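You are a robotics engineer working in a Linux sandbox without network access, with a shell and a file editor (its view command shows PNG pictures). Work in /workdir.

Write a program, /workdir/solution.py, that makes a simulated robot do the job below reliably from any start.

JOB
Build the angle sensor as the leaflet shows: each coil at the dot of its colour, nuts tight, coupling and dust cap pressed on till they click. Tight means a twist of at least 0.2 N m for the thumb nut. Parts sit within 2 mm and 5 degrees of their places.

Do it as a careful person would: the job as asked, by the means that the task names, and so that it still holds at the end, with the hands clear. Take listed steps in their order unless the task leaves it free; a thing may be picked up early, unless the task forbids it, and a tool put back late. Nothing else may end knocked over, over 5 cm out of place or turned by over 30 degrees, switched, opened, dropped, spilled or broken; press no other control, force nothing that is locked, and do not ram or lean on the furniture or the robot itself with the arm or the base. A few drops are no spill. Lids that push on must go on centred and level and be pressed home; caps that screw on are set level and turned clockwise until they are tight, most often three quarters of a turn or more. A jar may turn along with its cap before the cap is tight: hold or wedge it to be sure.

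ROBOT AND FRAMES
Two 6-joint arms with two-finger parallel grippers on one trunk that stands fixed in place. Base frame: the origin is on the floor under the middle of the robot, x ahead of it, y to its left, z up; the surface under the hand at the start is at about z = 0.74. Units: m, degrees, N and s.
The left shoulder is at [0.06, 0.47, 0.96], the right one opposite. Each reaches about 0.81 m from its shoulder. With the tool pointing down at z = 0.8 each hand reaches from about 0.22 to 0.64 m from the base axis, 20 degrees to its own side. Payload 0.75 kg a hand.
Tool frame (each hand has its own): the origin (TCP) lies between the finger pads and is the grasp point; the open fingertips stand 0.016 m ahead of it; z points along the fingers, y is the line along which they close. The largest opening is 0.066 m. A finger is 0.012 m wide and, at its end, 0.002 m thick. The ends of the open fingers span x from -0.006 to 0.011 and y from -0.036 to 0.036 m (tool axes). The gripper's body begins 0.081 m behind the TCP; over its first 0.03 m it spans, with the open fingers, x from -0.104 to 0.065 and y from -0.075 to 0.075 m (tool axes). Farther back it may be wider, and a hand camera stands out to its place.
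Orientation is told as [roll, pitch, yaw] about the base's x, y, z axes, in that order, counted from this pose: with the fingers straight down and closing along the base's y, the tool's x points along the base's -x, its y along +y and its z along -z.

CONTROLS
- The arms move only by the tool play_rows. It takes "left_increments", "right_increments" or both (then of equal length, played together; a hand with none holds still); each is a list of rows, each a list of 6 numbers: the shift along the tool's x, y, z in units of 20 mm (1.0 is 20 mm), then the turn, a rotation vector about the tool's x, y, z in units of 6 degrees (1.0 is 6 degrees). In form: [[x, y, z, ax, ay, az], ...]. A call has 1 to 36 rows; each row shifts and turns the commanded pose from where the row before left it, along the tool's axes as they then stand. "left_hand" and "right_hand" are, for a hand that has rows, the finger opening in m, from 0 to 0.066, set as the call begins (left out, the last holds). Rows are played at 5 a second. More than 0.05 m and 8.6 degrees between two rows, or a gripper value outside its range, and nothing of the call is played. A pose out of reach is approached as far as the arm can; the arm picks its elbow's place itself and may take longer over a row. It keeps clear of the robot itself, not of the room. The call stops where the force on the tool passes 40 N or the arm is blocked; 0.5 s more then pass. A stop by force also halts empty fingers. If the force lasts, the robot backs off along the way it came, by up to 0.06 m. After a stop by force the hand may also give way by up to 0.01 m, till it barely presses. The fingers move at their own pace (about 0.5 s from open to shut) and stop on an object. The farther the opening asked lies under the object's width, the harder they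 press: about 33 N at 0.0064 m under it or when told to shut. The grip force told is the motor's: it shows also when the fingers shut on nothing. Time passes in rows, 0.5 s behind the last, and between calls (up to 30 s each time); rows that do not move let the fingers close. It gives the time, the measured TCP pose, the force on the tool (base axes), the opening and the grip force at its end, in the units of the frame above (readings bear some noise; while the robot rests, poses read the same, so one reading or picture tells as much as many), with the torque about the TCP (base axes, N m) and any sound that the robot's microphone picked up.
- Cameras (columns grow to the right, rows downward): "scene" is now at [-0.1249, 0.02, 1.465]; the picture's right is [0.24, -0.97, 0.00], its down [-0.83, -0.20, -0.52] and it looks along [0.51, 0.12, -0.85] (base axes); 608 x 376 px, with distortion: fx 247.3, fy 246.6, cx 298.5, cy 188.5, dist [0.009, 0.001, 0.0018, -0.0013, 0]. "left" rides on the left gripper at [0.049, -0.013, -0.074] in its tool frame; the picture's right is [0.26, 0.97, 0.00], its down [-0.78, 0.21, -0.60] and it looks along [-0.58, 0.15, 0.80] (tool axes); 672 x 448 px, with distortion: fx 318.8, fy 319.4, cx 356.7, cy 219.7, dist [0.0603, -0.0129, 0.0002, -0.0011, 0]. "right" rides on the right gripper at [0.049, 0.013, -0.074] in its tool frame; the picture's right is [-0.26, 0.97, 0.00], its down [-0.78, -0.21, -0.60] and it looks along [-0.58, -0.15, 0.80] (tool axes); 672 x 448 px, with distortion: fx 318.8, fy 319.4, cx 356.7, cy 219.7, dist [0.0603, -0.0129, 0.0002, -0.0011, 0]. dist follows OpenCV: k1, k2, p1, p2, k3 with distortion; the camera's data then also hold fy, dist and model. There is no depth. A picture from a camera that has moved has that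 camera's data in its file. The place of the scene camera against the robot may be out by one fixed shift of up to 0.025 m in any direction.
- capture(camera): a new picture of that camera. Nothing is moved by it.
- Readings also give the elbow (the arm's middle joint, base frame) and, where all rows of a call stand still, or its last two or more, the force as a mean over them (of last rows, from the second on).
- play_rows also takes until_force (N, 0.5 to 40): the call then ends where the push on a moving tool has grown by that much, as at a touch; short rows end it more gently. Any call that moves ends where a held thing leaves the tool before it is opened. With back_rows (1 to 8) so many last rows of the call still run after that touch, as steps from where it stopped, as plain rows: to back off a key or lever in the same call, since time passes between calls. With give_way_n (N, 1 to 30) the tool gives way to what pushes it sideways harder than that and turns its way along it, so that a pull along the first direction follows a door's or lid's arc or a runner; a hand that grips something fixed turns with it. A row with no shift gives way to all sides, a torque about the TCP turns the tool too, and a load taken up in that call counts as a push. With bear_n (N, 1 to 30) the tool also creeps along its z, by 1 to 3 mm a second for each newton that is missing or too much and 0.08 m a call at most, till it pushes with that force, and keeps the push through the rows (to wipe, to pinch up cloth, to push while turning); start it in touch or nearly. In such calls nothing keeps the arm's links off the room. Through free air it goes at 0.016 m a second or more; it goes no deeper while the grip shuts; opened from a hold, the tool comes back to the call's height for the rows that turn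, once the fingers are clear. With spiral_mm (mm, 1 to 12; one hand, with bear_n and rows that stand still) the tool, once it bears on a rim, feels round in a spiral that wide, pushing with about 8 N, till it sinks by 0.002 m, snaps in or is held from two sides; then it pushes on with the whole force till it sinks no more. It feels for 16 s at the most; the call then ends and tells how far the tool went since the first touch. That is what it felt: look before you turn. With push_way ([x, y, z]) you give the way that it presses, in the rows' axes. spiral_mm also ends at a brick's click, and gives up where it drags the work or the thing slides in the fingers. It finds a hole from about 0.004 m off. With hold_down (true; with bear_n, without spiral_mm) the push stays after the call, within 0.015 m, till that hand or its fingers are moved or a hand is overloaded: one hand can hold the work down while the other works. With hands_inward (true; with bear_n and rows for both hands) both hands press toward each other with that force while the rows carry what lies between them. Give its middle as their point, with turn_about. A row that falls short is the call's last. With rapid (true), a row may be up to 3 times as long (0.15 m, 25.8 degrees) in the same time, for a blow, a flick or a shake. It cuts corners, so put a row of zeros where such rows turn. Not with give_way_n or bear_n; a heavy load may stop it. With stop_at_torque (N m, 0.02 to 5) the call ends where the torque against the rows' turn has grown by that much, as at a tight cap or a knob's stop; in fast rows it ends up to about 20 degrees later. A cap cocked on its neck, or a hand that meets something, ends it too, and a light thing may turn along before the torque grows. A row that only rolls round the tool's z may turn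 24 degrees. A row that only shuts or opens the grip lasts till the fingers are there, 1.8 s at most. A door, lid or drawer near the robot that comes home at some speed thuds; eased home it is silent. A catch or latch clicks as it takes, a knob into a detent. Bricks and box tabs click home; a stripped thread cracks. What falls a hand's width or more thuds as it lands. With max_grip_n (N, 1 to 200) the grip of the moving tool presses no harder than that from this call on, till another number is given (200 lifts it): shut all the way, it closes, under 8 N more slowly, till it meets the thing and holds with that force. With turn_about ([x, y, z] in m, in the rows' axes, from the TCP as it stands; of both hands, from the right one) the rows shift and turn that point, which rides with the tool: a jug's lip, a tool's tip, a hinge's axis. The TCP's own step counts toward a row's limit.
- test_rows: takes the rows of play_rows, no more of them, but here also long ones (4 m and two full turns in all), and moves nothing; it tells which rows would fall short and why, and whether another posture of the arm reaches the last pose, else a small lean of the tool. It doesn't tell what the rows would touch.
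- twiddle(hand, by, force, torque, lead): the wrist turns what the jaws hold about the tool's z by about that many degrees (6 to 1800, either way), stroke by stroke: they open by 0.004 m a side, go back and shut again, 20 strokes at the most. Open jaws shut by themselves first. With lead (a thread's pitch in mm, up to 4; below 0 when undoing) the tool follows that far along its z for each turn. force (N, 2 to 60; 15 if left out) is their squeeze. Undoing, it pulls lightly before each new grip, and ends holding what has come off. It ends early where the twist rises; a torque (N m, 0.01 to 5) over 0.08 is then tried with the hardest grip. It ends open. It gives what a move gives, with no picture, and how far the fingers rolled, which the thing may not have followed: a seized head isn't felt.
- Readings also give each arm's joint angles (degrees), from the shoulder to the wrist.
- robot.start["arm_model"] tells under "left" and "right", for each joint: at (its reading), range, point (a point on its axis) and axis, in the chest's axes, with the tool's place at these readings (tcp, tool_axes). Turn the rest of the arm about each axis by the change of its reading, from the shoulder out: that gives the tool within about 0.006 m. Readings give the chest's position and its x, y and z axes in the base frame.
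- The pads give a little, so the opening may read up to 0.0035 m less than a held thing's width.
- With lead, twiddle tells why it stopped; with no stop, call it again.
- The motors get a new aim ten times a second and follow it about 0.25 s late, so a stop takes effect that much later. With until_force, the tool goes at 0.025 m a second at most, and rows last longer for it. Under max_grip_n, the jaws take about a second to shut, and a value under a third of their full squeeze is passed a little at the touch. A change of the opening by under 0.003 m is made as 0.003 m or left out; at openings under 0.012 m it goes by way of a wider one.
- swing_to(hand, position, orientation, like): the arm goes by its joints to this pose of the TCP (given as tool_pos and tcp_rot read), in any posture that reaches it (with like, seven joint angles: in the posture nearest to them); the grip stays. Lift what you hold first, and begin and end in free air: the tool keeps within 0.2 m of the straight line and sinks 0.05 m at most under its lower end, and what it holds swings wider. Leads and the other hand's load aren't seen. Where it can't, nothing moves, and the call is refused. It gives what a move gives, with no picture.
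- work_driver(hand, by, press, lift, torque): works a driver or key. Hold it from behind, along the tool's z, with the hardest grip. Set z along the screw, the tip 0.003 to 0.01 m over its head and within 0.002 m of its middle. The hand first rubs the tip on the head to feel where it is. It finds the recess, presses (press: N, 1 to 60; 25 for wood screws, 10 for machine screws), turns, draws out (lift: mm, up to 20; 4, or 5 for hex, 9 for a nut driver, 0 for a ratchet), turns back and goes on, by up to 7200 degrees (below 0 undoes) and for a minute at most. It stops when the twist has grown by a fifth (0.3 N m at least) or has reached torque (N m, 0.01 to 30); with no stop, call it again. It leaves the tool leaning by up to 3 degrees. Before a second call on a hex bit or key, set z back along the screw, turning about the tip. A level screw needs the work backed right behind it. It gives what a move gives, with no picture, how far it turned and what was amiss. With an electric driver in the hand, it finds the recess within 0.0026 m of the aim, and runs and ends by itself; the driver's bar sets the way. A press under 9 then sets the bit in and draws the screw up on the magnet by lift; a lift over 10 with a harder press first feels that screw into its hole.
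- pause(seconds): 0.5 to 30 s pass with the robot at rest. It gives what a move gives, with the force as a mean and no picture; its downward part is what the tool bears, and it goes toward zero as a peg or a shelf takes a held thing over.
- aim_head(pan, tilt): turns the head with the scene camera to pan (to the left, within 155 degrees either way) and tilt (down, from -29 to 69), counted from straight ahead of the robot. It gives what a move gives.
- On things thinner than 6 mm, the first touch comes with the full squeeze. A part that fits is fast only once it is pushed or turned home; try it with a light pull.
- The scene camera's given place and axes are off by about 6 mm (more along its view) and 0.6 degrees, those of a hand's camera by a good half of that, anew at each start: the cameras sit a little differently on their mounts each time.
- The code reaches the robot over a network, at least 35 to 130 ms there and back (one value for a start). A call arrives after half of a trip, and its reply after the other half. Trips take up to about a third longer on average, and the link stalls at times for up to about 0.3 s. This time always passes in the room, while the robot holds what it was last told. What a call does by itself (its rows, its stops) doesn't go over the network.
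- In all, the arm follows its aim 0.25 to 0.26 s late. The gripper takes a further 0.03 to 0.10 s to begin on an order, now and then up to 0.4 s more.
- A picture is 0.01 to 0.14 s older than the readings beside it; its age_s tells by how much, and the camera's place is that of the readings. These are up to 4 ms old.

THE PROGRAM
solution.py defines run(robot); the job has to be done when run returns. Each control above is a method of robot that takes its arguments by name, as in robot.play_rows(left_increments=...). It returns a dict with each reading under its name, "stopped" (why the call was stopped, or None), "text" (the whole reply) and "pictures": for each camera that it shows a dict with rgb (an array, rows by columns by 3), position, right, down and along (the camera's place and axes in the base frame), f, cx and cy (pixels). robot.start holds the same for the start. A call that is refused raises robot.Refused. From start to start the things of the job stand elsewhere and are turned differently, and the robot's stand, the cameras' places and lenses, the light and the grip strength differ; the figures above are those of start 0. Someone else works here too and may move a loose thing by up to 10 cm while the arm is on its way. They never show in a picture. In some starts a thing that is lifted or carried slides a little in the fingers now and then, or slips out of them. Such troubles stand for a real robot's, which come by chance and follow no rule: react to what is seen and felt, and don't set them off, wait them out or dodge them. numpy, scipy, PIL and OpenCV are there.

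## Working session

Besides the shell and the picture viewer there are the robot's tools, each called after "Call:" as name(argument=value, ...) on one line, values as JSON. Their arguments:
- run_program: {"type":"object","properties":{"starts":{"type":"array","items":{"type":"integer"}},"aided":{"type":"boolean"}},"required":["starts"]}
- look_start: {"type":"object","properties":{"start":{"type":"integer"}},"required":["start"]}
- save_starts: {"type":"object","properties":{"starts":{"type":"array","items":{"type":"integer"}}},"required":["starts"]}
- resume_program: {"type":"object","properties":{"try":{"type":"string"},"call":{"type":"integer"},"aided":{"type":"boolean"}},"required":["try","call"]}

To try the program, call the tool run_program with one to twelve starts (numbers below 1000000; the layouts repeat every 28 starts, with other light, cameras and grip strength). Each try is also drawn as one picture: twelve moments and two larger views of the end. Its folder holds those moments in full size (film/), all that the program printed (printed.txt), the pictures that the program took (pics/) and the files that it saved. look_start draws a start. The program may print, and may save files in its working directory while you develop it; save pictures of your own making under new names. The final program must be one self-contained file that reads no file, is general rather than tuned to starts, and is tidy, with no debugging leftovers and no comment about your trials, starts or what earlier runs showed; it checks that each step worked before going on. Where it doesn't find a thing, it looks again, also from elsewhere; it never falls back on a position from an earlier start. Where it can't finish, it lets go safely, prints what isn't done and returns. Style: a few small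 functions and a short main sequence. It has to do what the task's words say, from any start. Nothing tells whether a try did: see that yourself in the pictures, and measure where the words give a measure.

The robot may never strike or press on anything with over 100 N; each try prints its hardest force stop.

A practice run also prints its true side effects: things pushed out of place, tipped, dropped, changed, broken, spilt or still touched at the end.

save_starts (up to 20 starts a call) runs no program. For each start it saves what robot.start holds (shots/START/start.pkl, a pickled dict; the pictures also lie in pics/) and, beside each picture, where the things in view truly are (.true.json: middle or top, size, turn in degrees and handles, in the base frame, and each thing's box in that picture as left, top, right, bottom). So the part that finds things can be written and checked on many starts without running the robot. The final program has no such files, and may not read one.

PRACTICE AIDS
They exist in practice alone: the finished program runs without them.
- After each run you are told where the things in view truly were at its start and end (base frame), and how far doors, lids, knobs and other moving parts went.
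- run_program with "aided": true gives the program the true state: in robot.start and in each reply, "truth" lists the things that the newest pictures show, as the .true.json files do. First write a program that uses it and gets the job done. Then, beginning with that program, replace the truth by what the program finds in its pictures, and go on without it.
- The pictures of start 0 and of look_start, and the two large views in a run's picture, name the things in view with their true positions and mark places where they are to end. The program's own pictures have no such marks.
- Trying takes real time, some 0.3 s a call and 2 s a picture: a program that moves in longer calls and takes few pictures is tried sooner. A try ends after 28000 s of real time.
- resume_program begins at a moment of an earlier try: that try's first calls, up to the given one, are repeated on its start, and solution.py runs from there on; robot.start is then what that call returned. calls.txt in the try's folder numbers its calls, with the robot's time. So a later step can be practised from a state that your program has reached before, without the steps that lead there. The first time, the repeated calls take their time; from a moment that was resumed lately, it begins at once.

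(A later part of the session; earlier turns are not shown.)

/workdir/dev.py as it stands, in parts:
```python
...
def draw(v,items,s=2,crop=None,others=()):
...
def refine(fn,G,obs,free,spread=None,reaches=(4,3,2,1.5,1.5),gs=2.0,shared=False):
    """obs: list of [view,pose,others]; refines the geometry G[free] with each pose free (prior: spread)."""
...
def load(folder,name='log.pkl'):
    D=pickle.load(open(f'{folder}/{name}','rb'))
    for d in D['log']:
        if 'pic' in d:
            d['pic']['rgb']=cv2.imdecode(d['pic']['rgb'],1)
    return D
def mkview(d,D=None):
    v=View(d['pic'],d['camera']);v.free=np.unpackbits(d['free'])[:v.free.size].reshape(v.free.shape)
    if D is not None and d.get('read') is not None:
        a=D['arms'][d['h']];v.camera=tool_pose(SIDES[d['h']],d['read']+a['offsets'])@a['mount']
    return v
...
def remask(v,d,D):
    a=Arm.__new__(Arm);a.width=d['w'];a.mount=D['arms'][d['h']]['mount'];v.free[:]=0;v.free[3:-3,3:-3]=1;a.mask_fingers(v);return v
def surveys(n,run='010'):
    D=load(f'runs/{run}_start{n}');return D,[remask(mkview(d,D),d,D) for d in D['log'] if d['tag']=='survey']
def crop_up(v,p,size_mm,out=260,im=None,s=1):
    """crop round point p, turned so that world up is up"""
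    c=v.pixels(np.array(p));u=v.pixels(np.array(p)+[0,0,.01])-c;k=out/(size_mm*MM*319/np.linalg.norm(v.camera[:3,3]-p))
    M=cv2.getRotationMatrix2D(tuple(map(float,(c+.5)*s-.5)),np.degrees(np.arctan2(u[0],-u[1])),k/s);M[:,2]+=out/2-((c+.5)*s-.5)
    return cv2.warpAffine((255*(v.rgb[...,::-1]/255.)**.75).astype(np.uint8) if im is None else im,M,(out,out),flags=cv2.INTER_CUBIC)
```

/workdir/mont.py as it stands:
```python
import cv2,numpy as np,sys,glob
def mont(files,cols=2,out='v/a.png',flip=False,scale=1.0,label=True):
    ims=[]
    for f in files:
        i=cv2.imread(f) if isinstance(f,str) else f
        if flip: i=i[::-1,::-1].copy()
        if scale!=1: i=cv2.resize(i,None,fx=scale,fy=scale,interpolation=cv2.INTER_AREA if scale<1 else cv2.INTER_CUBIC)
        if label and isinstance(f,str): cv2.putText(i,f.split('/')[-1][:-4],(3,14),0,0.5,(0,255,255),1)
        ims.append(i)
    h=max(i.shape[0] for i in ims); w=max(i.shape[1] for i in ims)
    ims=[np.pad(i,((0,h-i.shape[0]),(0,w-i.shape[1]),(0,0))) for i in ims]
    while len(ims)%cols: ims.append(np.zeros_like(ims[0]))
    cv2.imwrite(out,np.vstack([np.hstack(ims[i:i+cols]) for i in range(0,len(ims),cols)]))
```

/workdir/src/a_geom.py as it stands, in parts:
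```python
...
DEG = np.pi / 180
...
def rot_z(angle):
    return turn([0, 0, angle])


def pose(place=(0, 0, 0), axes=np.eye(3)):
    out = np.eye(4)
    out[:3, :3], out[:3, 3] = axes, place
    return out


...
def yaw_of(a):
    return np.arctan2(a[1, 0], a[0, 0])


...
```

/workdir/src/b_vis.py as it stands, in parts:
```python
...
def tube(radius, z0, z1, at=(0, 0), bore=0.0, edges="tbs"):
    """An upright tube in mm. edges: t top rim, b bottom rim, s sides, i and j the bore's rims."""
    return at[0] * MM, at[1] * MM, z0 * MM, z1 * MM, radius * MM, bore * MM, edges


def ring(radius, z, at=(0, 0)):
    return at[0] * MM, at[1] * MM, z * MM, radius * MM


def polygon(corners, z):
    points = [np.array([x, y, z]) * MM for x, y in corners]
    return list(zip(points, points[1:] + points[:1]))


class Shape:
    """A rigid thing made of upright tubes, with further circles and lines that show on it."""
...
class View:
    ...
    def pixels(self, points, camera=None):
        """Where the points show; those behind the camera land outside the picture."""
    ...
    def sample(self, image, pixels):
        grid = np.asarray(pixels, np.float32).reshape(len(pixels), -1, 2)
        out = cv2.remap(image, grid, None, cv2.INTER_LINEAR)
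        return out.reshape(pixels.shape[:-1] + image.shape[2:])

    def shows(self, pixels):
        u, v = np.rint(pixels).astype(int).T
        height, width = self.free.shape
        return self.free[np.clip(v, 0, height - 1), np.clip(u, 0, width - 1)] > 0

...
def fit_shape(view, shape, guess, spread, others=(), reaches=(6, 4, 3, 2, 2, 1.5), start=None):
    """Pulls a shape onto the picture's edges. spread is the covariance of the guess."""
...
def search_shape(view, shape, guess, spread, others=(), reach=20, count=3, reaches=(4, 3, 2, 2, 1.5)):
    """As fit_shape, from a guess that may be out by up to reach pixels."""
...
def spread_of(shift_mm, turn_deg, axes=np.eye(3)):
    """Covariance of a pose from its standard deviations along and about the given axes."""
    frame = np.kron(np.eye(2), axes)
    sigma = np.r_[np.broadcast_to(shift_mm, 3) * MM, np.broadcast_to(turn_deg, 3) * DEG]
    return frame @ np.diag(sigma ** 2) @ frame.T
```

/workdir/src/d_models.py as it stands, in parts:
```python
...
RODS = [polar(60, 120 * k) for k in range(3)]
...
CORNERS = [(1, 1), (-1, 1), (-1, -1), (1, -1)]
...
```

View /workdir/v/a.png

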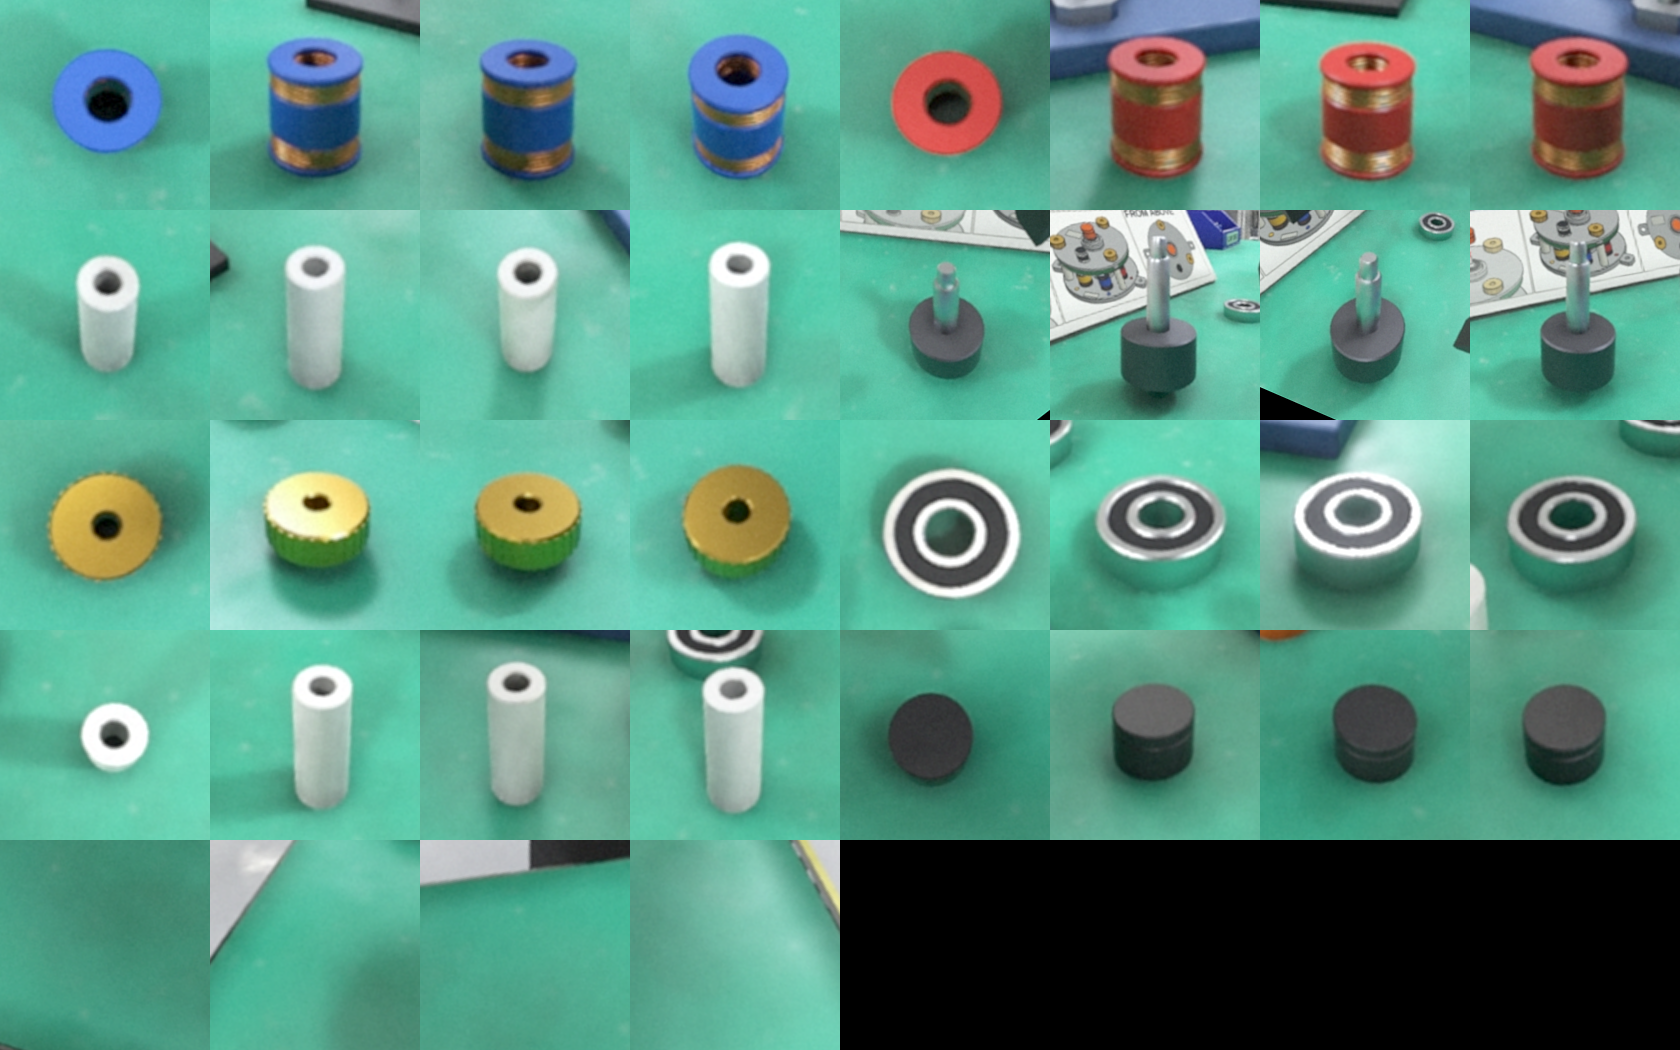

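```bash
cd /workdir && python - <<'E'
from dev import *
D=load('runs/011_start0');ims=[];im2=[]
for d in D['log']:
    if d['tag'] in('plate','board'): ims.append(crop_up(mkview(d),d['p'],175,420))
    if d['tag']=='shaft': im2.append(crop_up(mkview(d),[.578,.025,.812],30,210))
for d in D['log']:
    v=mkview(d);p=np.array([.289,-.045,.748])
    if d['tag']=='coupling' and v.shows(v.pixels(p[None]))[0]: im2.append(crop_up(v,p,50,210))
im2+=[im2[0]*0]*(8-len(im2))
mont(ims,4);cv2.imwrite('v/a.png',np.vstack([cv2.imread('v/a.png'),np.hstack(im2)]))
E
```

```text
(no output)
```

View /workdir/v/a.png

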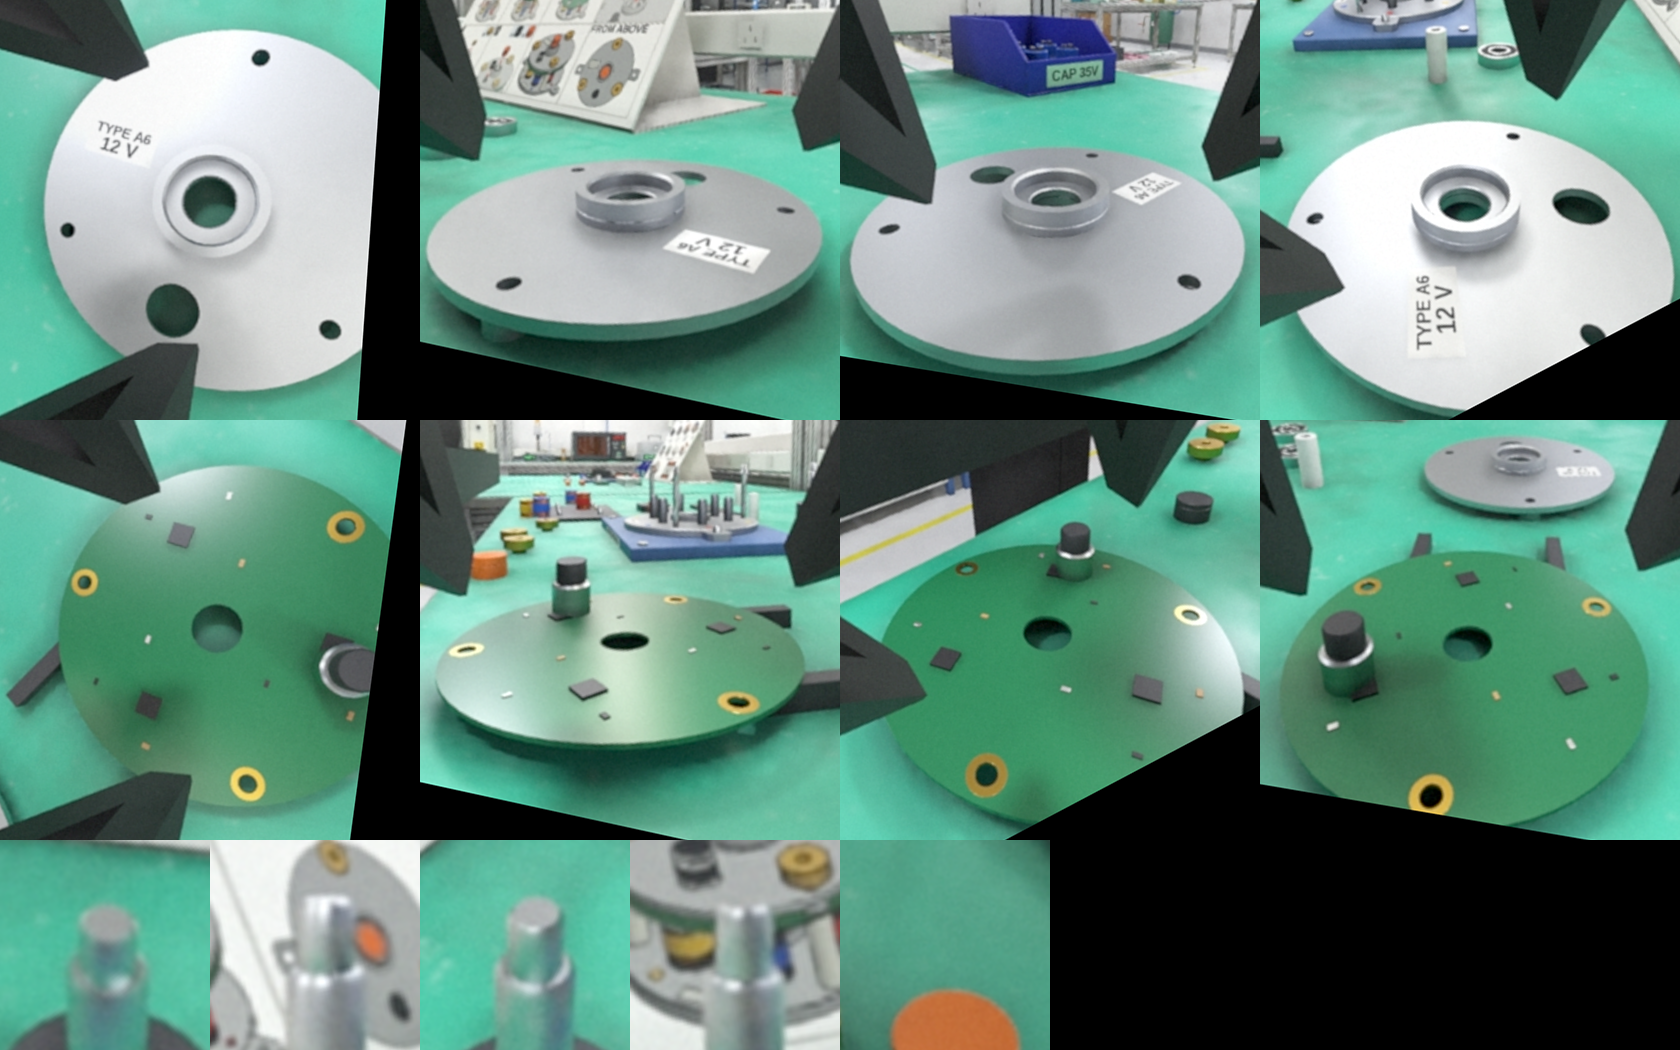

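```bash
cd /workdir && cat > t20.py <<'E'
from dev import *
M={}
M['coil']=(dict(R=12,f0=1.5,f1=24.5,H=26,rb=11,b=5.3,t0=7,t1=19,rt=11.3),lambda g:Shape([tube(g['R'],0,g['f0'],edges='tb'),tube(g['rb'],g['f0'],g['f1'],edges=''),tube(g['rt'],g['t0'],g['t1'],edges='tbs'),tube(g['R'],g['f1'],g['H'],bore=g['b'],edges='tbi')]))
M['spacer']=(dict(R=7,H=38,b=3.4),lambda g:Shape([tube(g['R'],0,g['H'],bore=g['b'],edges='tbsi')]))
M['shaft']=(dict(r0=6,z0=13,R=19,z1=35,r1=5.8,z2=67,r2=4.3,z3=77,r3=3.5,H=79),lambda g:Shape([tube(g['r0'],0,g['z0'],edges='bs'),tube(g['R'],g['z0'],g['z1']),tube(g['r1'],g['z1'],g['z2']),tube(g['r2'],g['z2'],g['z3'],edges='s'),tube(g['r3'],g['z3'],g['H'],edges='t')]))
M['nut']=(dict(r0=7,z0=5,R=13,Rt=12.6,H=14,b=3.2),lambda g:Shape([tube(g['r0'],0,g['z0'],edges=''),tube(g['R'],g['z0'],g['H']-.6,edges='bs'),tube(g['Rt'],g['H']-.6,g['H'],bore=g['b'],edges='ti')]))
M['bearing']=(dict(R=16,H=10,b=6,r1=13.5,r2=8.3),lambda g:Shape([tube(g['R'],0,g['H'],bore=g['b'],edges='tbsi')],[ring(g['r1'],g['H']),ring(g['r2'],g['H'])]))
M['cap']=(dict(R=10,H=15),lambda g:Shape([tube(g['R'],0,g['H'])]))
M['coupling']=(dict(R=13,H=16),lambda g:Shape([tube(g['R'],0,g['H'])]))
def plate(g):
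    t=[tube(g['R'],g['z0'],g['z1'],bore=g['c'],edges='tb'),tube(g['hr'],g['z1'],g['H'],bore=g['hb'],edges='tbsi'),tube(g['hr'],g['z1'],g['zf'],bore=g['c'],edges='i')]+[tube(g['fr'],0,g['z0'],at,edges='bs') for at in RODS]
    return Shape(t,[ring(g['h'],g['z1'],at) for at in RODS]+[ring(g['kr'],g['z1'],(g['kx'],0))],polygon([(g['lx']+g['lw']*a,g['ly']+g['lh']*b) for a,b in CORNERS],g['z1']+.1))
M['plate']=(dict(R=70,z0=7,z1=12,c=9,hr=20,hb=16.5,H=22,zf=15,fr=6,h=3.4,kr=10.5,kx=-43,lx=0,ly=42,lw=10,lh=15),plate)
def board(g):
    at=(g['kx'],0)
    return Shape([tube(g['R'],0,g['T'],bore=g['c'],edges='ti'),tube(g['kr'],g['T'],g['kz'],at),tube(g['pr'],g['kz'],g['H'],at)],[ring(r,g['T'],a) for a in RODS for r in(g['h'],g['gr'])])
M['board']=(dict(R=68,T=2,c=10,kx=-43,kr=8,kz=16,pr=6,H=26,h=3.5,gr=6.5),board)
if __name__=='__main__':
  D=load('runs/011_start0');ims=[];out={}
  allv=[remask(mkview(d),d,D) for d in D['log']]
  for name,(G,fn) in M.items():
    items=[(v,d['p']) for v,d in zip(allv,D['log']) if d['tag']==name]
    if name=='coupling':
        D2,V2=surveys(0);items=[(v,p) for vs,p in((allv,[.289,-.045]),(allv+V2,[.231,-.13])) for v in vs if np.linalg.norm(v.camera[:3,3]-[*p,.75])<.3 and v.shows(v.pixels(np.array([[*p,.75]])))[0] and (lambda c:c[0]>1.5*c[1])(v.sample(v.smooth,v.pixels(np.array([[*p,.753]])))[0])]
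    S=fn(G);obs=[];sp=spread_of([2,2,.2],[.3,.3,3 if name in('plate','board') else .1])
    for v,p in items:
        yaws=np.arange(0,360,8) if name in('plate','board') else [0]
        f=max((search_shape(v,S,pose([p[0],p[1],.75 if name=='board' else .74],rot_z(y*DEG)),sp,reach=10,count=2,reaches=(6,4,3,2)) for y in yaws),key=lambda f:f.score)
        obs.append([v,f.pose])
    print(name,len(obs),end=' ');G=refine(fn,G,obs,list(G),spread_of([1,1,.15],[.2,.2,1]),reaches=(7,5,4,3,2,1.5,1.5,1.5));S=fn(G)
    print('   ',np.array([np.r_[o[1][:3,3]*1000,yaw_of(o[1])/DEG,fit_shape(o[0],S,o[1],sp).score] for o in obs[:4]]).round(2).tolist())
    big=name in('plate','board')
    for o in obs[:4] if big or name=='shaft' else obs[1:3]:
        ims.append(crop_up(o[0],o[1][:3,3]+[0,0,S.tubes[:,3].max()/2],170 if big else 105 if name=='shaft' else 52,400 if big else 200,draw(o[0],[(S,o[1])],s=3),3))
  mont([i for i in ims if len(i)==200],8);a=cv2.imread('v/a.png');mont([i for i in ims if len(i)==400],4);cv2.imwrite('v/a.png',np.vstack([a,cv2.imread('v/a.png')]))
E
python t20.py
```

```text
coil 8 R=11.97, f0=0.02(0.1), f1=25.66, H=25.69, rb=11.00(2.0), b=5.31, t0=7.32(0.1), t1=19.22(0.1), rt=11.52
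    [[317.2, 410.39, 739.9, 0.0, 0.88], [317.73, 410.25, 739.94, -0.0, 0.78], [317.59, 410.98, 739.93, 0.01, 0.83], [317.5, 410.46, 739.96, 0.01, 0.75]]
spacer 8 R=7.09, H=37.34(0.1), b=3.13
    [[543.62, 113.58, 740.01, 0.01, 0.97], [543.24, 113.54, 739.95, 0.0, 0.91], [543.11, 113.29, 739.95, 0.0, 0.84], [543.23, 113.52, 740.03, 0.0, 0.97]]
shaft 4 r0=5.35(0.7), z0=11.64(0.4), R=18.83, z1=31.99(0.3), r1=5.77, z2=68.21(0.3), r2=3.87(0.1), z3=77.01(2.0), r3=3.10(0.1), H=79.13(0.2)
    [[576.5, 24.87, 739.96, -0.0, 0.73], [576.4, 25.12, 739.86, -0.01, 0.65], [576.49, 25.02, 739.93, -0.0, 0.7], [576.37, 24.76, 739.83, -0.01, 0.67]]
nut 4 r0=7.00(2.0), z0=5.25(0.6), R=12.88(0.1), Rt=12.68, H=14.02(0.5), b=3.46
    [[272.5, 81.83, 739.97, 0.0, 0.87], [272.54, 81.9, 739.99, -0.0, 0.76], [272.46, 82.09, 740.0, 0.0, 0.72], [272.59, 82.24, 740.06, -0.0, 0.59]]
bearing 4 R=15.80, H=10.05(0.2), b=5.98, r1=13.32, r2=8.42
    [[515.02, -138.36, 739.84, 0.0, 0.92], [514.36, -137.6, 739.9, -0.0, 0.64], [515.31, -137.72, 739.9, 0.0, 0.82], [515.41, -137.96, 739.88, 0.0, 0.8]]
cap 4 R=10.37, H=13.48(0.2)
    [[287.18, -144.25, 740.04, 0.0, 0.7], [287.4, -144.68, 740.08, -0.0, 0.86], [287.61, -145.18, 740.04, 0.0, 0.86], [287.49, -144.81, 740.05, 0.0, 0.89]]
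coupling 2 R=12.10, H=15.28(0.2)
    [[230.75, -122.82, 740.07, 0.01, 0.93], [230.68, -123.29, 740.05, -0.0, 0.96]]
plate 4 R=70.06, z0=8.06(0.2), z1=12.08(0.1), c=10.09, hr=20.97, hb=17.09, H=22.06(0.1), zf=15.13(0.2), fr=6.48(0.3), h=3.24, kr=10.16, kx=-44.99(0.1), lx=-2.15(0.4), ly=42.00(0.6), lw=7.47(0.4), lh=15.47(0.6)
    [[488.51, -319.66, 740.49, 65.9, 0.71], [489.13, -319.76, 740.2, -174.26, 0.71], [488.75, -319.01, 740.42, -174.18, 0.74], [488.68, -319.44, 740.04, -174.08, 0.65]]
board 4 R=67.95, T=1.81(0.1), c=9.69, kx=-44.89, kr=9.03, kz=14.92(0.2), pr=6.78, H=25.93(0.2), h=3.24, gr=6.09
    [[299.49, -295.09, 750.0, -65.55, 0.81], [299.73, -296.31, 749.36, -65.64, 0.77], [299.64, -295.28, 749.88, -65.58, 0.77], [298.89, -295.16, 749.69, -65.49, 0.82]]
```

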